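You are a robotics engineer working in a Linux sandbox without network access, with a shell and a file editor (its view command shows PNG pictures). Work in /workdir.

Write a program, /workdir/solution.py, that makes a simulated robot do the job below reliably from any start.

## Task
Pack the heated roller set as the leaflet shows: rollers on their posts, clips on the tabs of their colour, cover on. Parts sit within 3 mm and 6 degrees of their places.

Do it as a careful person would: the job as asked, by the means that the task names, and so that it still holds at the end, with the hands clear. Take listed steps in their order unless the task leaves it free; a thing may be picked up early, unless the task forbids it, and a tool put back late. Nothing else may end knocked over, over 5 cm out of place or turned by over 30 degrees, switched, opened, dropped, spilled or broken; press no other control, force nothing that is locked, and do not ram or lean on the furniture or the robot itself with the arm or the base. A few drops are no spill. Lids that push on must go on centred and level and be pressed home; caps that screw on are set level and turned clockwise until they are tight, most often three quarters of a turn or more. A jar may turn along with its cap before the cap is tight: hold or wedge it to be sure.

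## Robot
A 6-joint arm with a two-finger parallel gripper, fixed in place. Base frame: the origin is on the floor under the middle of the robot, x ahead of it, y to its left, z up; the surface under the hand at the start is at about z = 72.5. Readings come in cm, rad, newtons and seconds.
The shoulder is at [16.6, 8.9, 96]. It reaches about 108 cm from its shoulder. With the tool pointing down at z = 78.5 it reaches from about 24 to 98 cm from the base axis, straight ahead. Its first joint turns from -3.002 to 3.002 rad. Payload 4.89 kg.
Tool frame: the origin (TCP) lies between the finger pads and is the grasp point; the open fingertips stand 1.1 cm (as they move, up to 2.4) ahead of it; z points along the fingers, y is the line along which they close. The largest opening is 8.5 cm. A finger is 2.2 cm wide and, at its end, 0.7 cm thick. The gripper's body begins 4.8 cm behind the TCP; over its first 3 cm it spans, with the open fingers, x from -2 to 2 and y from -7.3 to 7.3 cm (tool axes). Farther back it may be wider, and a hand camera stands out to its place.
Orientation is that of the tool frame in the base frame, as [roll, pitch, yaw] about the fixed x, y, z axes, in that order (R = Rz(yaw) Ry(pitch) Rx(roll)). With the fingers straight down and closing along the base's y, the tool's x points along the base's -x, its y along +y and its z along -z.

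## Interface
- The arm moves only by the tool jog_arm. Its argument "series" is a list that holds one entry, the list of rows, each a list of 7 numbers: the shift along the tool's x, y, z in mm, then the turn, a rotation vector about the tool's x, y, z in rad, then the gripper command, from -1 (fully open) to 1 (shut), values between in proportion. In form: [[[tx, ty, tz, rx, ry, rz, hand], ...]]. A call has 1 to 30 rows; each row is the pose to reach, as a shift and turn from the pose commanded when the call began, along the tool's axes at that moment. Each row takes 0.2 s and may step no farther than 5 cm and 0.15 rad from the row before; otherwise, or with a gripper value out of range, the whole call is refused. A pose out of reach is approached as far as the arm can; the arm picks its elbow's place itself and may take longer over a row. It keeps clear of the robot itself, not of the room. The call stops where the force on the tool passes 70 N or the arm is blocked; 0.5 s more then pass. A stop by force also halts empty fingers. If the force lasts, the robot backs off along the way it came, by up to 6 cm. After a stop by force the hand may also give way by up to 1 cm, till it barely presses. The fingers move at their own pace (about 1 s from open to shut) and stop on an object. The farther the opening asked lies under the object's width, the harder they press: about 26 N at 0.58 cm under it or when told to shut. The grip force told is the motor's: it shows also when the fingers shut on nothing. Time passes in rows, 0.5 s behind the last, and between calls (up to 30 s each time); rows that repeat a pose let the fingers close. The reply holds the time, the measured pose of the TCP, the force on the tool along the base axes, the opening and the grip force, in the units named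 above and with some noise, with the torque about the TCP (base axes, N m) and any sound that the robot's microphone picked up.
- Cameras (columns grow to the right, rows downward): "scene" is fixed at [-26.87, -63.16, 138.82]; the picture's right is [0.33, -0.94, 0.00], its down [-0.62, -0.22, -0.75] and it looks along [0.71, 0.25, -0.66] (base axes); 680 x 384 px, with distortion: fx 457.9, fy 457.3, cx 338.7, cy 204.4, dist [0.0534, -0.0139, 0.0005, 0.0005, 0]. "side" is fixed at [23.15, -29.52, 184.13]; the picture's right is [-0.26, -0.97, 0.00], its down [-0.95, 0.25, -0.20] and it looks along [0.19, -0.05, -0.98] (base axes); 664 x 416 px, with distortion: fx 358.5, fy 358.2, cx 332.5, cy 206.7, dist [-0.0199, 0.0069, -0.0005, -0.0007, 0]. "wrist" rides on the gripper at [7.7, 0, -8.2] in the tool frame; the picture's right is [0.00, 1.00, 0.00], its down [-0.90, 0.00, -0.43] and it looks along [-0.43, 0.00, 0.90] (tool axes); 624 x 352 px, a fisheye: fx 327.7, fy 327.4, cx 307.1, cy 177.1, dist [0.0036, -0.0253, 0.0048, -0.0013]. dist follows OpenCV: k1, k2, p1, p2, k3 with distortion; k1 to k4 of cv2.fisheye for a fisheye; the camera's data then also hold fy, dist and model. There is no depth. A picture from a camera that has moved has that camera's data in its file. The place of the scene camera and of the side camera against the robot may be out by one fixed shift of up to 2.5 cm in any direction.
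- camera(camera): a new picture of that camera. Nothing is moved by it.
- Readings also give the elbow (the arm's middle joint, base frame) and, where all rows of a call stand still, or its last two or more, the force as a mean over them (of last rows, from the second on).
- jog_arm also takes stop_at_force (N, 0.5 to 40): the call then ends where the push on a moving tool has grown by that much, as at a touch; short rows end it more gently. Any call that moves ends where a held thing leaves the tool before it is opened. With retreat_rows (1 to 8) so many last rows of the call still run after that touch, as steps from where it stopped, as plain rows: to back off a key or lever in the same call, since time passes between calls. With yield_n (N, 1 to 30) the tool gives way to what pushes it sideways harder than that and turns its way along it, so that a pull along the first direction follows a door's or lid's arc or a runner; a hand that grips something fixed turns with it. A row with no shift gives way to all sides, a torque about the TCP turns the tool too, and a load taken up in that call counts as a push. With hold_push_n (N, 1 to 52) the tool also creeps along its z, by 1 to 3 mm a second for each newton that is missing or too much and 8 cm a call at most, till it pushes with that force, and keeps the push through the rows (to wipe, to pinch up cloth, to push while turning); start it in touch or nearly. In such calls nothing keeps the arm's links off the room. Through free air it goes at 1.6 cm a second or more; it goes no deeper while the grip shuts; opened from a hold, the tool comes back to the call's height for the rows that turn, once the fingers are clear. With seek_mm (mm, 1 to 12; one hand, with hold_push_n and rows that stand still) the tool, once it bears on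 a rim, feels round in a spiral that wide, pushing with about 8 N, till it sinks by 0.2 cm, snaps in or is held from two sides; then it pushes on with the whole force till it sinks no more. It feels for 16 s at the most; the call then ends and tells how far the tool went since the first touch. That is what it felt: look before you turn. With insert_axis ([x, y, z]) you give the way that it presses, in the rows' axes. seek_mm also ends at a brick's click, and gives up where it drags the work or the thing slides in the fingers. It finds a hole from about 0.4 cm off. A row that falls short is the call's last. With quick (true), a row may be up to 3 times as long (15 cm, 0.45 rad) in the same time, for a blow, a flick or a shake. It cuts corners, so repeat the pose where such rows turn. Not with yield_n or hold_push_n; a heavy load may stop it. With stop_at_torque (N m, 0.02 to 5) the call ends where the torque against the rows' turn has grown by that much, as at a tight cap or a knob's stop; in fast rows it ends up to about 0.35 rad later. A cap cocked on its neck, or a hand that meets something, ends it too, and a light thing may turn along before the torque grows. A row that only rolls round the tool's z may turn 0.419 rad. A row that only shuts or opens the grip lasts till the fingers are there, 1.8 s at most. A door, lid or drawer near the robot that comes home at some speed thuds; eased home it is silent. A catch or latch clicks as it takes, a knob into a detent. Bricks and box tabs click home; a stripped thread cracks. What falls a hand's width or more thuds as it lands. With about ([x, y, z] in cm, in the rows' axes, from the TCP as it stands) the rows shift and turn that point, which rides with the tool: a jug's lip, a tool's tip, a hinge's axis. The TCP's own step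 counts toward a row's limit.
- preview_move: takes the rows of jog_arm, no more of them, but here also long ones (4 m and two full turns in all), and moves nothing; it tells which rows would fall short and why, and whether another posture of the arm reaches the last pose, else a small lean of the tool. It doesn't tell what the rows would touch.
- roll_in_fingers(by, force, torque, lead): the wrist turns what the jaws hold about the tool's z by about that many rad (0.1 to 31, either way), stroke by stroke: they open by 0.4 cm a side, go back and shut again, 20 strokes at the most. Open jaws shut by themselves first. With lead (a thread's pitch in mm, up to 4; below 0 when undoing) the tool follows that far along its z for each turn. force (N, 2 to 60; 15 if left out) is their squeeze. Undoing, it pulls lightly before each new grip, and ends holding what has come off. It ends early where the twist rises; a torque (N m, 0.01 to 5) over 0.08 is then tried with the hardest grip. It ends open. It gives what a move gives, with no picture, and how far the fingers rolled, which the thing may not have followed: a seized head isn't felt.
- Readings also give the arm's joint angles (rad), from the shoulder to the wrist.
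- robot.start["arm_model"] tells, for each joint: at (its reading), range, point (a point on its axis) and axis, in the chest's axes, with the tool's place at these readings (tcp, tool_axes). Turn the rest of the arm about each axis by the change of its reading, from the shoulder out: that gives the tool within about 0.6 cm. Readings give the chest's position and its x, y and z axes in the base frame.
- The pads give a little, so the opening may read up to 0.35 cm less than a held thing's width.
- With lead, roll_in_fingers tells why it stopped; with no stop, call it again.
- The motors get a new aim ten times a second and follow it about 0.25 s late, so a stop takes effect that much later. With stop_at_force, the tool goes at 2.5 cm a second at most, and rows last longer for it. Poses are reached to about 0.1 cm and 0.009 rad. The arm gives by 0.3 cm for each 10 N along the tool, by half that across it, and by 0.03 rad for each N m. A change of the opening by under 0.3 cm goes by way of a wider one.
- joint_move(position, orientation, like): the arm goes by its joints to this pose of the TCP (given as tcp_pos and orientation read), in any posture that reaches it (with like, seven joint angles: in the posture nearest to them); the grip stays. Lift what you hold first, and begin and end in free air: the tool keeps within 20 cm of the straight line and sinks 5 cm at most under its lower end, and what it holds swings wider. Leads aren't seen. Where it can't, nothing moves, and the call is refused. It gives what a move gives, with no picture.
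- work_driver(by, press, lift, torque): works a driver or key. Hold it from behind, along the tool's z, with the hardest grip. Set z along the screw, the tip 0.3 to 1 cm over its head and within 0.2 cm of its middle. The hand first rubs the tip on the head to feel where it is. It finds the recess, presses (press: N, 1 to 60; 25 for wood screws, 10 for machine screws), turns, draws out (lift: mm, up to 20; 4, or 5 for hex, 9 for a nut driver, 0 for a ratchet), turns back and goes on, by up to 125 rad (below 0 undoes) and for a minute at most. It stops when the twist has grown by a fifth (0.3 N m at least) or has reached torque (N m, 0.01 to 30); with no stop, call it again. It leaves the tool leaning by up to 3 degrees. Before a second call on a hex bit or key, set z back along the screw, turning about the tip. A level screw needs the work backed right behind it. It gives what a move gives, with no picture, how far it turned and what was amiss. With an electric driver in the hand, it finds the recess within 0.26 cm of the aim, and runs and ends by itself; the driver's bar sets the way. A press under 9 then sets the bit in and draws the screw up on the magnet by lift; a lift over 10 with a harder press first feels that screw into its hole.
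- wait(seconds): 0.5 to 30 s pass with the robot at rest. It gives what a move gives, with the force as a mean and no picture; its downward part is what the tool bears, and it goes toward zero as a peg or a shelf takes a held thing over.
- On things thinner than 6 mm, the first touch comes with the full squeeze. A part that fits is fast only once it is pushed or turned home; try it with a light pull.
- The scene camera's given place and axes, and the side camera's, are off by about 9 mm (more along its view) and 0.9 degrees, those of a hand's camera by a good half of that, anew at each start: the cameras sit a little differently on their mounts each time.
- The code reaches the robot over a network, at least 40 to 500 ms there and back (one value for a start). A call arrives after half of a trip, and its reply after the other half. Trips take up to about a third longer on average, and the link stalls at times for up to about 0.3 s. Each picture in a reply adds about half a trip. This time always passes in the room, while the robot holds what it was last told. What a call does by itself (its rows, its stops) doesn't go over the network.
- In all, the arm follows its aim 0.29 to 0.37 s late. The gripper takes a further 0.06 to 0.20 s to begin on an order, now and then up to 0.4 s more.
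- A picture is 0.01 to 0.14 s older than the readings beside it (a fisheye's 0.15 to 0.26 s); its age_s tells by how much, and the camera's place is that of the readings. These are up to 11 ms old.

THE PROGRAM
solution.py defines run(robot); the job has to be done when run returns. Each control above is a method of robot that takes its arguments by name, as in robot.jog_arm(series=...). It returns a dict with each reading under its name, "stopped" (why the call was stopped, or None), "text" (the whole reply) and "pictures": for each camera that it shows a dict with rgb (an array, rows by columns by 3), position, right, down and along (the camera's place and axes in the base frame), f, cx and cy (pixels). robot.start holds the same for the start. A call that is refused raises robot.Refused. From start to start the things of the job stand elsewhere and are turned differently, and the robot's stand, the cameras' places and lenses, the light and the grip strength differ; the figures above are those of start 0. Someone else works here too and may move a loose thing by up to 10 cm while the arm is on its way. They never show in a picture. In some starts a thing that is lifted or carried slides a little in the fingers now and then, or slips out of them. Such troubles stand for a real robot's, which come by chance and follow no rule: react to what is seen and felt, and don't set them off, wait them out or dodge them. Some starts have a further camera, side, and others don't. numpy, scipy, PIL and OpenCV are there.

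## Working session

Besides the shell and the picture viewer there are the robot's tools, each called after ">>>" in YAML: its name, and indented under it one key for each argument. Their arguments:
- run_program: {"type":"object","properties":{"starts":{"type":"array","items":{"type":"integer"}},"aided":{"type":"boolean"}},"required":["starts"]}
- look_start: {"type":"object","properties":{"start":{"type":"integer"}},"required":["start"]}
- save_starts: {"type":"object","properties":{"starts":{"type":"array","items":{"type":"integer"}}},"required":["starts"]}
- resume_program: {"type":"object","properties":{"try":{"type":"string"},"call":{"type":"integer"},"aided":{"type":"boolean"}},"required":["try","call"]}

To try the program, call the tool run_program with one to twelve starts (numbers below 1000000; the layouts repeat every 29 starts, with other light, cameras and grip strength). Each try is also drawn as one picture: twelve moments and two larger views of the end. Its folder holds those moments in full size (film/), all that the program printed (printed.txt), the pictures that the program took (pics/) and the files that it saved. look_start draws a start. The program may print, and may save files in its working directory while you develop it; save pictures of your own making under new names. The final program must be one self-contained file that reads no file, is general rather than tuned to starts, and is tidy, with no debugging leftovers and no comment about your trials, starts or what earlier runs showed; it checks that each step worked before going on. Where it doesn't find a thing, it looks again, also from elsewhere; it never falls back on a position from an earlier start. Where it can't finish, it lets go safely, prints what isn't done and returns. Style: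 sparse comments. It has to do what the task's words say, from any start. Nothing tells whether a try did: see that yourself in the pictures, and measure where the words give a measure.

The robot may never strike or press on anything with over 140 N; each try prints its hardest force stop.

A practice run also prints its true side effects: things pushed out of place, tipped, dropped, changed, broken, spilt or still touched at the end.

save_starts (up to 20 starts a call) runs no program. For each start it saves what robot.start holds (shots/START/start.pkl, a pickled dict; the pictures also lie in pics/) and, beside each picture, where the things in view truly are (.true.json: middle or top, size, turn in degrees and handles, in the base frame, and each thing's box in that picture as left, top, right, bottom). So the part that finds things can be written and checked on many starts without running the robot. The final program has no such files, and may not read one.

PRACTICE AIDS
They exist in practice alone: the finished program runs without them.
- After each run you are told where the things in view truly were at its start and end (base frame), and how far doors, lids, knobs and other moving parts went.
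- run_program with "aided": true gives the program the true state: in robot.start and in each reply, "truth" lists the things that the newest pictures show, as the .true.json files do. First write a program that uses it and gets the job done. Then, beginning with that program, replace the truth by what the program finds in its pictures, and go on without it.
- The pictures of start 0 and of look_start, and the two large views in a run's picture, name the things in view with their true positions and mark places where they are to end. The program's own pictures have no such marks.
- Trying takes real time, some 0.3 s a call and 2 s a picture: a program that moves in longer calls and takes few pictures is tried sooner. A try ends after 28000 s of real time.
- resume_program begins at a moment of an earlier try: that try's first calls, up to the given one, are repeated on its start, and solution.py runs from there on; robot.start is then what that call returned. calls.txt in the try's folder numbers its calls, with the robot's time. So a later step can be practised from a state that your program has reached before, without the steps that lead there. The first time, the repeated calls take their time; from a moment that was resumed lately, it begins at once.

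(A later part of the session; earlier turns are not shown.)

```bash
cd /workdir; cat src/h_job.py
```

```text
# ---------------------------------------------------------------- the job

class GiveUp(Exception):
    pass


class Job:
    # Where the camera looks down to see the whole table: x, y and heading in the base's frame.
    SURVEY = ((-14, -2, 0), (-40, -2, 0), (0, 12, 90), (14, -2, 180), (40, -2, 180))
    HIGH = 44.0
    SAG = 1.8  # room left round a carried thing, which may slide in the fingers
    TRIES = 8

    def __init__(self, robot):
        self.robot, self.arm = robot, Arm(robot)
        picture = robot.start["pictures"]["wrist"]
        axes = Rotation.from_matrix(np.transpose([picture[key] for key in ("right", "down", "along")])).as_matrix()
        self.mount = inverse(self.arm.tool) @ pose(picture["position"], axes)
        self.tint = self.bench = self.held = self.span = None

    def space(self, *without):
        return Space(self.bench, self.arm.chain, without)

    def shape(self, opening=0.0, margin=0.3):
        hand = hand_shape(round(max(self.arm.width, opening), 1), None)
        return np.vstack([hand, load_shape(self.bench.held, self.held, margin)]) if self.bench.held else hand

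    def look(self):
        picture = self.robot.camera(camera="wrist")["pictures"]["wrist"]
        if self.tint is None:
            self.tint = table_tint(picture["rgb"])
        return View(picture, self.arm.tool, self.arm.width, self.mount, self.tint)

    def travel(self, goal, opening=0.0):
        """Goes over everything to a pose in free air, and sets an empty hand's opening on the way."""
        arm, loaded = self.arm, self.bench.held is not None
        opening = 0.0 if loaded else opening or arm.opening
        space, floor = self.space(), self.bench.table + ROLLER_LENGTH + 1.2
        corners = loaded and space.route(arm.aim, goal, self.shape(margin=self.SAG), floor, loaded)
        corners = corners or space.route(arm.aim, goal, self.shape(opening), floor, loaded)
        if corners is None:
            log("no route")
            return False
        if abs(opening - arm.opening) > 0.05:
            if corners[0][2, 3] > arm.aim[2, 3] + 1 and not arm.move(corners[0]):
                return False
            arm.opening = opening
        return arm.move(*corners)

    def look_at(self, point, height, heading, lean=-25 * DEG):
        """A picture with the point in its middle, from as near to that way as the arm can; or None."""
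        out = unit(point * (1, 1, 0))
        for tilt, swing, rise in sorted(itertools.product((0, 10, 20, 30, 40), (0, 25, -25, 50, -50), (0, 8, 16)),
                                        key=lambda way: way[0] + abs(way[1]) / 4 + way[2]):
            R = turn(np.cross(out, UP) * tilt * DEG) @ tool_axes(heading + swing * DEG, lean)
            along = R @ self.mount[:3, 2]
            if along[2] > -0.7:
                continue
            tool = pose(point + along * (height + rise) / along[2] - R @ self.mount[:3, 3], R)
            if self.bench is None:
                if self.arm.chain.solve(tool) is not None:
                    return self.look() if self.arm.move(tool) else None
                continue
            space = self.space()
            if space.hand_room(tool, self.shape(8.5)) > 2 and space.reaches(tool) and self.travel(tool, 8.5):
                return self.look()
        return None

    # ------------------------------------------------------------ finding things

    def locate_base(self, near, least=1):
        views = []
        for swing in (0, 10, -10, 25, -25, 42, -42):
            spot = yawed(swing * DEG) @ near
            views += filter(None, [self.look_at(spot, self.HIGH, bearing(spot))])
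            base = find_base(views, spot, near[2]) if len(views) >= least else None
            if base is not None:
                return base, views
        raise GiveUp("the base was not found")

    def survey(self):
        arm, scene = self.arm, self.robot.start["pictures"]["scene"]
        eye, along = np.array(scene["position"]), np.array(scene["along"])
        near = eye + along * (TABLE_GUESS - eye[2]) / along[2]
        near[:2] = unit(near[:2]) * np.clip(np.linalg.norm(near[:2]), 60, 72)
        arm.move(shifted(arm.aim, UP * max(TABLE_GUESS + self.HIGH - 10 - arm.aim[2, 3], 0)))
        base, views = self.locate_base(near)
        for x, y, heading in self.SURVEY:
            views += filter(None, [self.look_at(apply(base, (x, y, 0)), self.HIGH, bearing(base[:, 0]) + heading * DEG)])
        self.settle(views, base)
        for colour, view in itertools.product(COLOURS, views):
            self.bench.discover_rollers(view, colour)
        tops = np.array([apply(thing.T, UP * ROLLER_LENGTH) for thing in self.bench.standing()]).reshape(-1, 3)
        crowding = (cdist(tops, tops) < 14).sum(axis=1) - 0.3 * np.maximum(np.linalg.norm(tops[:, :2], axis=1) - 72, 0)
        for top in tops[np.argsort(-crowding)][:3]:
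            for twist in (-120, 0, 120):
                views += filter(None, [self.look_at(top, 19, arm.chain.azimuth(top) + twist * DEG, 5 * DEG)])
            if self.settle(views, self.bench.base):
                break
        self.bench.refresh(*views, tumbled=False)
        keep("survey", self)

    def settle(self, views, base):
        """Calibrates the camera on the views and lays out the bench anew. True if they agree well."""
        self.mount, table, good = calibrate(views, self.mount, base[2, 3])
        for view in views:
            view.remount(self.mount)
        found = find_base(views, base[:3, 3], table)
        base, sides = fit_base(pose((*base[:2, 3], table), base[:3, :3]) if found is None else found, views)
        outline = find_table(views, base)
        leaflet = find_leaflet(views, base, outline)
        log("settle", good, self.mount[:3, 3], base[:3, 3], round(bearing(base[:, 0]) / DEG, 2), sides, leaflet is not None)
        self.bench = Bench(base, outline, pose((0, 0, -100)) if leaflet is None else leaflet)
        return good and min(sides) >= 20

    def recheck_base(self):
        """Looks down on the base, and follows it if it is not where it was."""
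        bench = self.bench
        views = [self.look_at(apply(bench.base, (x, 0, 0)), self.HIGH, bearing(bench.base[:, 1])) for x in (8, -8)]
        views = [view for view in views if view]
        base, sides = fit_base(bench.base, views) if views else (None, [0] * 4)
        if sorted(sides)[1] < 20:
            base = self.locate_base(bench.base[:3, 3], 3)[0]
            base = min(base, base @ pose(R=yawed(np.pi)), key=bench.base_shift)
        log("RECHECK", bench.base_shift(base), sides)
        if bench.base_shift(base) > 0.25:
            bench.move_base(base)

    def sought(self):
        return [thing for thing in self.bench.missing() if thing.searches < 2]

    def search(self):
        """Looks for what is missing: round where it was last, then all over the table."""
        bench = self.bench
        last = [np.r_[thing.middle[:2], bench.table] for thing in self.sought() if thing.T is not None]
        looks = [(spot, 30, twist) for twist in (0, 100) for spot in last]
        looks += [(apply(bench.base, (x, y, 0)), 34, twist) for twist in (0, 110)
                  for y in (-8, 14, 30) for x in (0, 26, -26, 50, -50)]
        for spot, height, twist in looks:
            if not self.sought():
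                return
            log("search", [str(t) for t in bench.missing()], spot)
            view = self.look_at(spot, height + 10 * bench.things[-1].lost, self.arm.chain.azimuth(spot) + twist * DEG)
            if view:
                keep("search", self)
                bench.refresh(view)
        for thing in bench.missing():
            thing.searches += 1

    def inspect(self, thing):
        """Looks at a thing from several sides."""
        azimuth = self.arm.chain.azimuth(thing.middle)
        keep("inspect", self)
        twists = sorted(wrap(bearing(thing.T[:, 2]) + np.arange(4) * np.pi / 2 - azimuth), key=abs)[:3]
        views = [self.look_at(thing.middle, 19, azimuth + twist, 5 * DEG) for twist in sorted(twists)]
        views = [view for view in views if view][::-1]
        if views:
            self.bench.examine(thing, views)

    def sits_close(self, thing, seat, slack=1.0):
        middle = apply(self.bench.base @ seat.local, UP * thing.level)
        view = self.look_at(middle, 18, bearing(self.bench.base[:, 1]), (-10 if thing.kind == "roller" else -22) * DEG)
        return view and self.bench.sits(thing, seat, view, slack)

    # ------------------------------------------------------------ picking

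    def plan_grasp(self, thing, *without):
        space = self.space(thing, *without)
        return space.best(space.grasps(thing, self.arm.aim), 13, TIGHTER)

    def approach(self, thing):
        """Brings the open hand over a thing. Returns the grasp once a close picture bears it out."""
        arm, bench = self.arm, self.bench
        grasp = self.plan_grasp(thing)
        for _ in range(4):
            if grasp is None:
                return None
            tips = apply(grasp.tool, UP * fingertip(grasp.closed))[2]
            above = max(bench.table + ROLLER_LENGTH, thing.solids()[-1].top) + 2.2 - tips
            if not self.travel(shifted(grasp.tool, UP * above), grasp.opening):
                bench.failed.append(grasp.tool)
                return None
            view = self.look()
            keep("approach", self)
            bench.refresh(view)
            if not thing.lost and not bench.examine(thing, [view]):
                self.inspect(thing)
            if thing.lost or self.sought():
                return None
            grasp = self.plan_grasp(thing)
            if grasp and alike(grasp.tool, arm.aim, 1.2, 0.2):
                return grasp
        return None

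    def pick(self, thing):
        arm, bench = self.arm, self.bench
        grasp = self.approach(thing)
        if grasp is None:
            return False
        log("grasp", thing, round(grasp.cost, 1), grasp.tool[:3, 3], grasp.tool[:3, 2], round(grasp.opening, 1))
        hover = shifted(grasp.tool, UP * (arm.aim[2, 3] - grasp.tool[2, 3]))
        arm.opening, thing.views = grasp.opening, []
        arm.move(hover, grasp.tool, stride=1.0, stop_at_force=5)
        miss = inverse(arm.tool) @ grasp.tool
        if np.linalg.norm(miss[:3, 3]) < 0.4:
            arm.grip(0)
            log("closed", arm.width, miss[:3, 3])
            if abs(arm.width - grasp.closed + 0.05) < 0.3:
                held = inverse(grasp.tool) @ thing.T
                if thing.kind == "roller":
                    held = held @ pose(R=yawed(bearing(held[1]) - np.pi / 2 if abs(held[1, 2]) < 0.7 else bearing(held[2])))
                self.held = pose(miss[:3, 3] * (1, 0, 1), turn(rotvec(miss) * (0, 1, 0))) @ held
                self.span, bench.held, thing.seat = grasp.closed, thing, None
                return True
            arm.grip(grasp.opening)
        log("MISSED", miss[:3, 3])
        bench.failed.append(grasp.tool)
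        arm.move(shifted(hover, 4 * UP))
        bench.refresh(self.look())
        return False

    def holding(self):
        bench = self.bench
        if bench.held and self.arm.width < self.span - 0.6:
            log("SLIPPED", bench.held, self.arm.tool[:3, 3], self.arm.reading["stopped"])
            bench.held.T, bench.held.lost = self.arm.tool @ self.held, True
            bench.held = None
        return bench.held is not None

    # ------------------------------------------------------------ placing

    def clear_backdrop(self, hover):
        """A pose at or beside hover from which nothing of its colour shows behind the held thing."""
        thing, space, shape = self.bench.held, self.space(), self.shape()

        def clearance(T):
            middle = apply(T @ self.held, UP * thing.level)
            line = sight(middle, 2 * middle - apply(T, self.mount[:3, 3]))
            gaps = [solid.gap(line).min() for solid in self.bench.coloured(thing.colour, thing)]
            return min(2.0, *gaps) - 9 * (space.hand_room(T, shape) < 0.8)

        return max((hover @ pose((0, y, 0)) for y in (0, 3, -3)), key=clearance)

    def check_grip(self, view):
        """Follows the held thing if it has slid in the fingers. True if it has."""
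        thing, tool = self.bench.held, view.tool
        expected = tool @ self.held
        patch = self.bench.patch(view, thing, apply(expected, UP * thing.level))
        keep("grip", self)

        def fit(freedoms, tilt, drop):
            start = shifted(tool @ pose(1.3 * UP, turn([0, tilt, 0])) @ pose(-1.3 * UP) @ self.held, -drop * UP)
            return fit_outline(thing, [patch], start, freedoms, plumb_axes(tool[:3, 1]), (3, 1, 1)[-len(freedoms):])

        def best(freedoms, tilts):
            return max((fit(freedoms, tilt, drop) for tilt in tilts for drop in (0, 1.0)), key=lambda f: f[0])

        def clearly_better(score, other):
            return score > 0.85 and 1 - score < (0.5 if thing.kind == "roller" else 0.35) * (1 - other)

        score, T = best([2], [0])
        if thing.kind != "cover" and score < 0.975:
            free = best([0, 2, 4], (0, 0.35, -0.35))
            score, T = free if clearly_better(free[0], score) else (score, T)
        change, before = inverse(expected) @ T, match(thing, [patch], expected)
        log("grip", thing, round(before, 3), round(score, 3), change[:3, 3], rotvec(change) / DEG)
        slid = clearly_better(score, before) and (
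            np.linalg.norm(change[:2, 3]) > 0.14 or abs(change[2, 3]) > 0.3 or np.linalg.norm(rotvec(change)) > 3 * DEG)
        if slid:
            log("SLID")
            self.held = inverse(tool) @ T
        return slid

    def lower(self, option, hover):
        """Lowers the held thing till it rests. True if that is at the depth where it should, allowing for a slide."""
        arm, goal, seat = self.arm, option.tool, option.seat
        arm.move(hover, shifted(goal, -0.45 * UP), stride=0.5, stop_at_force=9 if seat else 4)
        short = arm.tool[2, 3] - goal[2, 3]
        log("lower", round(short, 2), (arm.tool - goal)[:2, 3], bool(arm.reading["stopped"]), arm.reading["contact_force"], arm.width)
        if seat and seat.kind != "clip" and 0.45 * seat.depth < short < seat.depth + 1.3 and self.holding():
            arm.seek(10, 4)
            short = arm.tool[2, 3] - goal[2, 3]
            log("SEEK", round(short, 2), (arm.tool - goal)[:2, 3], arm.reading["stopped"])
        if not self.holding() or short > (min(1.3, 0.55 * seat.depth) if seat else 1.3):
            return False
        aside = (goal - arm.tool)[:3, 3] * (1, 1, 0)
        if seat and seat.kind != "roller" and np.linalg.norm(aside) > 0.08:
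            arm.move(shifted(arm.aim, aside))
            log("centred", aside[:2], (goal - arm.tool)[:2, 3], arm.reading["contact_force"])
        return True

    def way_down(self, thing, due):
        """Where the held thing goes: on its seat if due, else on free table, else back where it came from."""
        space, now = self.space(), self.arm.aim
        seating = space.best(space.seatings(thing, self.held, now, self.span), 9) if due else None
        return (seating or space.best(space.stagings(thing, self.held, now, self.span), 9)
                or Option(0, thing.T @ inverse(self.held), self.span + 1.0, self.span))

    def place(self, thing, due):
        arm, bench = self.arm, self.bench
        misses = 0
        for _ in range(12):
            if not self.holding():
                break
            option = self.way_down(thing, due and misses < 2)
            tallest = ROLLER_LENGTH if not option.seat else POST_TOP if thing.kind == "clip" else DECK + ROLLER_LENGTH
            bottom = thing.solids(option.tool @ self.held)[0].corners()[:, 2].min()
            hover = shifted(option.tool, UP * max(bench.table + tallest + 2.2 - bottom, 3))
            log("place", thing, bool(option.seat), round(option.cost, 1), option.tool[:3, 3], option.tool[:3, 2])
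            ready = self.travel(self.clear_backdrop(hover) if option.seat else hover)
            if ready and (option.seat or misses):
                view = self.look()
                ready = not option.seat or thing.kind == "cover" or bench.follow_base(view)
                if self.check_grip(view):
                    continue
            if ready and (self.lower(option, hover) or misses > 3 and self.holding()):
                self.release(thing, option)
            elif self.holding():
                misses += 1
                bench.failed.append(option.tool)
                if ready:
                    arm.move(hover)
        if self.holding():
            raise GiveUp(f"{thing} could not be put down")
        if due and misses > 1 and not thing.lost:
            self.recheck_base()

    def release(self, thing, option):
        arm, bench = self.arm, self.bench
        arm.grip(option.opening)
        thing.T, thing.range, bench.held = option.tool @ self.held, np.inf, None
        above = shifted(arm.aim, UP * 6.5)
        overhead = shifted(above, 0.8 * (thing.middle - apply(above, self.mount[:3, 3])) * (1, 1, 0))
        if option.seat and thing.kind == "clip" and self.space().hand_room(overhead, self.shape()) > 1:
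            arm.move(above, overhead)
        else:
            arm.move(above)
        view = self.look()
        keep("released", self)
        if option.seat and thing.kind != "cover" and not bench.shows_base(view):
            self.recheck_base()
        if option.seat and (bench.sits(thing, option.seat, view) or self.sits_close(thing, option.seat)):
            thing.T, thing.seat = bench.base @ option.seat.local, option.seat
        elif option.seat:
            log("NOT SEATED")
        elif thing.upright and thing.T[2, 3] < bench.table + 1.5:
            thing.T = pose((*thing.T[:2, 3], bench.table), yawed(bearing(thing.T[:, 0])))
        bench.refresh(view)

    # ------------------------------------------------------------ the order of work

    def take_over(self, thing):
        """Has a closer look at a fallen thing, which may even have fallen into its place."""
        if self.bench.fallen(thing):
            self.inspect(thing)
        for seat in self.bench.free_seats(thing):
            place = self.bench.base @ seat.local
            if not thing.lost and apart(place, thing.T) < 0.5 and self.sits_close(thing, seat):
                thing.T, thing.seat = place, seat

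    def make_room(self, thing):
        """Sets aside a neighbour that keeps the hand from the thing."""
        others = [other for other in self.bench.standing() if other is not thing and not other.lost
                  and other.solids()[0].gap(thing.middle) < 9]
        others.sort(key=lambda other: other.solids()[0].gap(thing.middle) + 9 * bool(other.seat))
        log("BLOCKED", thing, [str(other) for other in others])
        keep("blocked", self)
        if self.plan_grasp(thing, *others):
            others.sort(key=lambda other: self.plan_grasp(thing, other) is None)
            other = next(filter(self.plan_grasp, others), None)
            if other and self.pick(other):
                self.place(other, due=False)

    def audit(self):
        """Checks that the parts still sit as they were put."""
        bench = self.bench
        view = self.look_at(apply(bench.base, (3, -3, 0)), 33, bearing(bench.base[:, 1]))
        keep("audit", self)
        if not (view and bench.shows_base(view)):
            self.recheck_base()
        for part in bench.things[:-1]:
            seat = part.seat
            if not (view and bench.sits(part, seat, view, 1.4)) and self.sits_close(part, seat, 1.4) is False:
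                log("AUDIT", part)
                part.seat = None
        return all(part.seat for part in bench.things[:-1])

    def choose(self):
        """The handiest thing of the leaflet's first unfinished step, or None if it has yet to be found."""
        todo = [thing for thing in self.bench.things if not thing.seat]
        step = [thing for thing in todo if thing.step == todo[0].step and thing.attempts < self.TRIES]
        known = [thing for thing in step if not thing.lost]
        if not known and not set(step) & set(self.sought()):
            raise GiveUp(f"{todo[0]} could not be {'found' if todo[0].lost else 'seated'}")

        def cost(thing):
            grasp = self.plan_grasp(thing)
            return 2 * thing.attempts + (grasp.cost if grasp else 50)

        return min(known, key=cost, default=None)

    def pack(self):
        bench = self.bench
        while not all(thing.seat for thing in bench.things):
            self.search()
            thing = self.choose()
            if thing is None or thing.kind == "cover" and not bench.fallen(thing) and not self.audit():
                continue
            thing.attempts += 1
            self.take_over(thing)
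            if thing.seat or thing.lost:
                continue
            if self.plan_grasp(thing) is None:
                self.make_room(thing)
            elif self.pick(thing):
                self.place(thing, due=not bench.fallen(thing))

    def withdraw(self):
        """Puts what is still in the hand back where it came from, and lifts the hand clear."""
        arm, bench = self.arm, self.bench
        if self.holding():
            home = bench.held.T @ inverse(self.held)
            if not self.travel(shifted(home, 8 * UP)):
                arm.move(shifted(arm.aim, 8 * UP), shifted(home, UP * (arm.aim[2, 3] + 8 - home[2, 3])), stop_at_force=9)
            arm.move(shifted(arm.aim, UP * (home[2, 3] - arm.aim[2, 3] - 0.4)), stride=0.5, stop_at_force=4)
            arm.grip(arm.width + 1.0)
        arm.move(shifted(arm.aim, UP * max(bench.table + 28 - arm.aim[2, 3], 0)))


def run(robot):
    job = Job(robot)
    try:
        job.survey()
        job.pack()
    except (GiveUp, robot.Refused) as reason:
        print(f"Not done: {reason}.")
    if job.bench:
        job.withdraw()
        for thing in job.bench.things:
            if not thing.seat:
                print(f"Not done: {thing} is not in its place.")
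```

```bash
cd /workdir; cat src/a_core.py src/d_things.py
```

```text
"""Packs the heated roller set: clips, then large, medium and small rollers, then the cover.

Lengths are in cm, angles in rad, poses are 4 x 4 matrices in the robot's base frame.
"""
import collections
import functools
import itertools

import cv2
import numpy as np
from scipy.ndimage import gaussian_filter1d, map_coordinates
from scipy.signal import fftconvolve
from scipy.spatial.distance import cdist
from scipy.spatial.transform import Rotation

DEG = np.pi / 180
UP = np.array([0.0, 0.0, 1.0])
TABLE_GUESS = 72.5

COLOURS = ("purple", "pink", "teal")
ROLLER_LENGTH = 6.0
ROLLER_RADIUS = {"purple": 1.8, "pink": 1.45, "teal": 1.15}
DISC_RADIUS = {"purple": 0.97, "pink": 0.78, "teal": 0.59}
RIM = 0.46
CLIP_HALF, CLIP_HEIGHT = 0.9, 3.4
KNOB_HALF, KNOB_LEVEL = np.array([2.94, 0.78, 1.07]), 8.71
COVER_HALF, COVER_HEIGHT = np.array([13.3, 9.3]), 7.7
LEAFLET_HALF, LEAFLET_HEIGHT, LEAFLET_DEPTH, LEAFLET_SLOPE = 21.4, 27.5, 19.5, 60 * DEG

# The base's own frame: origin on the table under its middle, x toward the tabs.
BODY_HALF, LEDGE = np.array([13.5, 9.5]), 3.0
DECK_HALF, DECK, DECK_ROUND = np.array([12.825, 8.825]), 3.8, 0.28
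POST_X, POST_TOP = (-10.2, -4.6, 1.0, 6.6), 8.1
POST_Y = {"purple": 5.61, "pink": -0.2, "teal": -5.61}
POST_RADIUS = {"purple": 1.04, "pink": 0.78, "teal": 0.5}
TAB_X, TAB_TOP = 10.81, 6.15
TAB_Y = {"purple": (7.2, 4.32), "pink": (1.44, -1.44), "teal": (-4.32, -7.2)}


# ---------------------------------------------------------------- geometry

def pose(p=(0, 0, 0), R=None):
    T = np.eye(4)
    T[:3, 3] = p
    if R is not None:
        T[:3, :3] = R
    return T


def turn(vector):
    return Rotation.from_rotvec(vector).as_matrix()


def rotvec(R):
    return Rotation.from_matrix(R[:3, :3]).as_rotvec()


def yawed(angle):
    c, s = np.cos(angle), np.sin(angle)
    return np.array([[c, -s, 0], [s, c, 0], [0, 0, 1]])


def inverse(T):
    return pose(-T[:3, 3] @ T[:3, :3], T[:3, :3].T)


def apply(T, points):
    return np.asarray(points, float) @ T[:3, :3].T + T[:3, 3]


def shifted(T, shift):
    return pose(T[:3, 3] + shift, T[:3, :3])


def unit(v):
    return v / np.maximum(np.linalg.norm(v, axis=-1, keepdims=True), 1e-9)


def wrap(angle):
    return (angle + np.pi) % (2 * np.pi) - np.pi


def bearing(v):
    return np.arctan2(v[1], v[0])


def apart(A, B):
    return np.linalg.norm(A[:2, 3] - B[:2, 3])


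def alike(A, B, distance, angle):
    return apart(A, B) < distance and np.linalg.norm(rotvec(inverse(A) @ B)) < angle


def tool_axes(heading, lean=0.0):
    """Fingers down, the camera looking toward the heading; lean tips the fingers that way."""
    return yawed(heading) @ turn([0, -lean, 0]) @ np.diag([-1.0, 1.0, -1.0])


def box(xs, ys, zs):
    return np.array(list(itertools.product(xs, ys, zs)), float)


def ring(count):
    angles = np.linspace(0, 2 * np.pi, count, endpoint=False)
    return np.c_[np.cos(angles), np.sin(angles), np.zeros(count)]


def cylinder(radius, low, high):
    return np.vstack([ring(20) * radius + UP * z for z in (low, high)])


def sight(start, toward):
    """Points along a line of sight."""
    return start + np.outer(np.arange(0.5, 30), unit(toward - start))


def ramp(x, zero, one):
    return np.clip((x - zero) / (one - zero), 0, 1)


def minimise(misses, x, scale=np.inf, rounds=8, nudge=1e-3):
    """Least squares in which misses well over scale count for little."""
    def cost(r):
        return (r * r).sum() if scale == np.inf else np.log1p((r / scale) ** 2).sum()

    x = np.array(x, float)
    r = misses(x)
    for _ in range(rounds):
        J = np.array([misses(x + step) - r for step in np.eye(len(x)) * nudge]).T / nudge
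        weighted = J.T / (1 + (r / scale) ** 2)
        step = np.linalg.solve(weighted @ J + 1e-6 * np.eye(len(x)), -weighted @ r)
        for shrink in (1, 0.4, 0.1):
            trial = misses(x + shrink * step)
            if cost(trial) < cost(r):
                x, r = x + shrink * step, trial
                break
        else:
            break
        if abs(step).max() < 2e-3:
            break
    return x, r


def fingertip(opening):
    """How far the fingertips stand ahead of the TCP."""
    return np.interp(opening, (0, 2, 4.25, 6.5, 8.5), (2.4, 2.4, 2.15, 1.75, 1.1))


def finger_boxes(opening, closed=None):
    tip, y = fingertip(closed or opening), opening / 2
    return [((-x, x), (side * near, side * far), (tip - back, tip - front))
            for side in (1, -1)
            for x, near, far, front, back in ((1.1, y, y + 0.7, 0, 3.8), (0.65, y, y + 1.4, 0.6, 4.1),
                                              (1.8, y, y + 3.0, 4.1, 5.5),
                                              (1.8, y / 2, y / 2 + 5.3, 5.5, 9.0))]


# ---------------------------------------------------------------- shapes

class Solid:
    """An upright box in its own frame, its corners rounded in plan; a slope cuts off its front."""

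    def __init__(self, T, half, low, high, rounding=0.0, slope=None):
        self.T, self.half, self.rounding, self.slope = T, np.array(half, float), rounding, slope
        self.low, self.high, self.back = low, high, inverse(T)
        self.centre = apply(T, UP * (low + high) / 2)
        self.radius = np.linalg.norm([*half, (high - low) / 2])
        self.top = self.centre[2] + abs(T[2, :3]) @ [*half, (high - low) / 2]

    def gap(self, points):
        q = apply(self.back, points)
        plan = abs(q[..., :2]) - self.half + self.rounding
        side = np.linalg.norm(np.maximum(plan, 0), axis=-1) + np.minimum(plan.max(axis=-1), 0) - self.rounding
        end = np.maximum(q[..., 2] - self.high, self.low - q[..., 2])
        gap = np.hypot(np.maximum(side, 0), np.maximum(end, 0)) + np.minimum(np.maximum(side, end), 0)
        if self.slope:
            gap = np.maximum(gap, q[..., 2] * np.cos(self.slope) - (q[..., 1] + self.half[1]) * np.sin(self.slope))
        return gap

    def corners(self):
        x, y = self.half
        if self.rounding >= x:
            return apply(self.T, cylinder(x, self.low, self.high))
        corners = box((-x, x), (-y, y), (self.low, self.high))
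        if self.slope:
            corners[:, 1] = np.maximum(corners[:, 1], corners[:, 2] / np.tan(self.slope) - y)
        return apply(self.T, corners)


def clip_pieces():
    w, h, r, slot, ceiling = 0.87, CLIP_HEIGHT, 0.6, 0.54, 2.72
    arch = [(side * (w - r + r * np.cos(a)), h - r + r * np.sin(a)) for side in (1, -1) for a in np.linspace(0, np.pi / 2, 4)]
    legs = [[(side * y, z) for y in (slot, w) for z in (0, h - r)] for side in (1, -1)]
    return [np.array([(x, y, z) for y, z in profile for x in (-w, w)])
            for profile in [arch + [(w, ceiling), (-w, ceiling)]] + legs]


def knob_piece():
    r = 0.32
    corner = KNOB_HALF - (r, r + 0.045, r) + r * unit(box((0, 1), (0, 1), (0, 1))[1:])
    return np.vstack([corner * sides for sides in box((1, -1), (1, -1), (1, -1))]) + UP * KNOB_LEVEL


PIECES = {"clip": clip_pieces(), "cover": [knob_piece()]}


class Thing:
    """A roller, a clip or the cover. Its frame has the origin under its foot; a clip's slot runs along x."""

    def __init__(self, kind, colour):
        self.kind, self.colour = kind, colour
        self.T, self.seat, self.lost, self.range, self.views = None, None, True, np.inf, []
        self.attempts = self.searches = 0
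        self.step = colour if kind == "roller" else kind
        self.radius = {"roller": ROLLER_RADIUS[colour], "clip": CLIP_HALF, "cover": KNOB_HALF[1]}[kind]
        self.level = {"roller": ROLLER_LENGTH / 2, "clip": CLIP_HEIGHT / 2, "cover": KNOB_LEVEL}[kind]

    def __str__(self):
        return "the cover" if self.kind == "cover" else f"a {self.colour} {self.kind}"

    @property
    def middle(self):
        return apply(self.T, UP * self.level)

    @property
    def upright(self):
        return self.T[2, 2] > np.cos(12 * DEG)

    def solids(self, T=None):
        T = self.T if T is None else T
        if self.kind == "cover":
            return [Solid(T, COVER_HALF, 0, COVER_HEIGHT),
                    Solid(T, KNOB_HALF[:2], COVER_HEIGHT, KNOB_LEVEL + KNOB_HALF[2])]
        return [Solid(T, [self.radius] * 2, 0, 2 * self.level, self.radius * (self.kind == "roller"))]

    def find_top(self, view):
        """Moves a standing roller under its top disc, if the picture shows that."""
        top = apply(self.T, UP * ROLLER_LENGTH)
        centre = measure_disc(view, self.colour, top, 0.9)
        if centre is not None:
            self.T = shifted(self.T, centre - top)
        return centre is not None

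    def orient(self, views, habit):
        """Turns a fallen roller end for end if its disc shows at the other end; habit decides if neither shows."""
        axis = self.T[:3, 2]
        vote = 0.05 * np.sign(axis @ habit)
        for view, side in itertools.product(views, (1, -1)):
            spots = apply(self.T, 0.3 * ring(6) + UP * self.level * (1 + side))
            facing = side * unit(view.p - spots[0]) @ axis
            if facing > 0.3 and view.sees(spots).all():
                vote += side * facing * (view.sample(view.colour[self.colour], spots).mean() - 0.45)
        log("orient", round(vote, 2))
        if vote < 0:
            self.T = self.T @ pose(UP * ROLLER_LENGTH, turn([np.pi, 0, 0]))

    def outline(self, patch, T):
        """Signed distance, over a patch, to the edge of the thing's coloured part."""
        if self.kind != "roller":
            return np.min([patch.distance(apply(T, piece)) for piece in PIECES[self.kind]], axis=0)
        body = patch.distance(apply(T, cylinder(self.radius - 0.06, RIM + 0.16, ROLLER_LENGTH - RIM)))
        eye = apply(inverse(T), patch.eye)[2]
        near = ROLLER_LENGTH - RIM if eye > self.level else 0
        body = np.maximum(body, -patch.distance(apply(T, cylinder(self.radius, near, near + RIM))))
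        if eye < ROLLER_LENGTH + 0.5:
            return body
        return np.minimum(body, patch.distance(apply(T, ring(20) * DISC_RADIUS[self.colour] + UP * ROLLER_LENGTH)))


class Patch:
    """A small undistorted cut-out of one colour, to compare outlines with."""
    SIDE = 56

    def __init__(self, view, colour, centre, radius, hiding=(), rivals=()):
        self.eye, self.radius = view.p, radius
        forward = unit(centre - view.p)
        right = unit(np.cross(view.R[:, 1], forward))
        self.R = np.c_[right, np.cross(forward, right), forward]
        self.focal = self.SIDE / 2 * np.linalg.norm(centre - view.p) / radius
        steps = np.arange(self.SIDE) - (self.SIDE - 1) / 2
        self.grid = np.dstack(np.meshgrid(steps, steps)).reshape(-1, 2)
        points = view.p + np.c_[self.grid / self.focal, np.ones(len(self.grid))] @ self.R.T
        self.seen = view.sample(view.colour[colour], points)
        self.usable = view.sample(view.open * (1 - view.paint(hiding, 2)), points) > 0.99
        self.doubtful = view.sample(view.paint(rivals, 2), points) > 0.01
        self.blur = max(0.5 * self.focal / view.focal[0], 0.5)

    def distance(self, corners):
        q = (corners - self.eye) @ self.R
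        q = q[:, :2] / q[:, 2:] * self.focal
        hull = q[cv2.convexHull(q.astype(np.float32), returnPoints=False).ravel()]
        normals = unit((np.roll(hull, -1, axis=0) - hull)[:, ::-1] * [1, -1])
        return (normals @ self.grid.T - (hull * normals).sum(axis=1)[:, None]).max(axis=0)

    def drawn(self, thing, T, soften=1.0):
        return 1 / (1 + np.exp(np.clip(thing.outline(self, T) / (soften * self.blur), -30, 30)))

    def misses(self, drawn):
        """Colour that is not drawn counts only where nothing else can be its source."""
        return self.usable * np.where(self.doubtful, np.maximum(drawn - self.seen, 0), drawn - self.seen)


def match(thing, patches, T):
    """How well the thing at T explains its colour in the patches, from 0 to 1."""
    near = np.concatenate([patch.usable & (thing.outline(patch, T) < 0.4 * patch.SIDE / patch.radius) for patch in patches])
    drawn = [patch.drawn(thing, T) for patch in patches]
    misses = np.concatenate([patch.misses(d) for patch, d in zip(patches, drawn)])[near]
    drawn = np.concatenate(drawn)[near]
    seen = drawn - misses
    return 1 - misses @ misses / (drawn @ drawn + seen @ seen + 1e-6) if drawn.sum() > 20 else 0.0


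def fit_outline(thing, patches, start, freedoms, axes=np.eye(3), stiffness=0.3):
    """Moves the thing from start till its outline fits. Freedoms 0-2 shift along the axes, 3-5 turn about them."""
    middle = apply(start, UP * thing.level)

    def placed(x):
        change = np.zeros(6)
        change[list(freedoms)] = x
        R = turn(axes @ change[3:] / 2)
        return pose(middle + axes @ change[:3] - R @ middle, R) @ start

    x = np.zeros(len(freedoms))
    for soften in (3.0, 1.0):
        x, _ = minimise(lambda x: np.concatenate([p.misses(p.drawn(thing, placed(x), soften)) for p in patches]
                                                 + [np.multiply(stiffness, x)]), x, nudge=0.01)
    return match(thing, patches, placed(x)), placed(x)


def measure_disc(view, colour, centre, span=0.6):
    """The centre of the coloured disc on top of a standing roller, on the level of centre, or None."""
    across, radius = ring(32), DISC_RADIUS[colour]
    for reach in (span, 0.4):
        shift, contrast, seen = view.edges(centre + across * radius, across, reach * DISC_RADIUS[colour])
        if seen.sum() < 28:
            return None
        terms = np.c_[across[:, :2], np.ones(32)][seen]
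        x, left = minimise(lambda x: terms @ x - shift[seen], np.zeros(3), 0.05)
        centre, radius = centre + (x[0], x[1], 0), radius + x[2]
    round_enough = np.percentile(abs(left), 85) < 0.07 and abs(radius / DISC_RADIUS[colour] - 1) < 0.16
    tinted = view.sample(view.colour[colour], centre + across * radius * 0.35).mean() > 0.4
    ringed = np.percentile(contrast[seen], 15) > 0.08
    return centre if round_enough and tinted and ringed else None


def find_discs(view, colour, z):
    height = view.p[2] - z
    plan = Plan(view.p, z, 1.2 * height, max(height / 220, 0.1))
    tinted, light = plan.warp(view, view.colour[colour], view.light)
    disc, rim = DISC_RADIUS[colour], ROLLER_RADIUS[colour]
    contrast = (plan.mean(light, lambda x, y: abs(np.hypot(x, y) - (disc + rim) / 2) < (rim - disc) / 3, rim)
                - plan.mean(light, lambda x, y: np.hypot(x, y) < 0.8 * disc, rim))
    score = contrast * ramp(plan.mean(tinted, lambda x, y: np.hypot(x, y) < 0.6 * disc, rim), 0.2, 0.5)
    peaks = (score > 0.12) & (score == cv2.dilate(score, np.ones((11, 11))))
    found = []
    for point in plan.points[peaks]:
        centre = measure_disc(view, colour, point)
        if centre is not None and all(np.linalg.norm(centre - other) > 1 for other in found):
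            found.append(centre)
    return found
```

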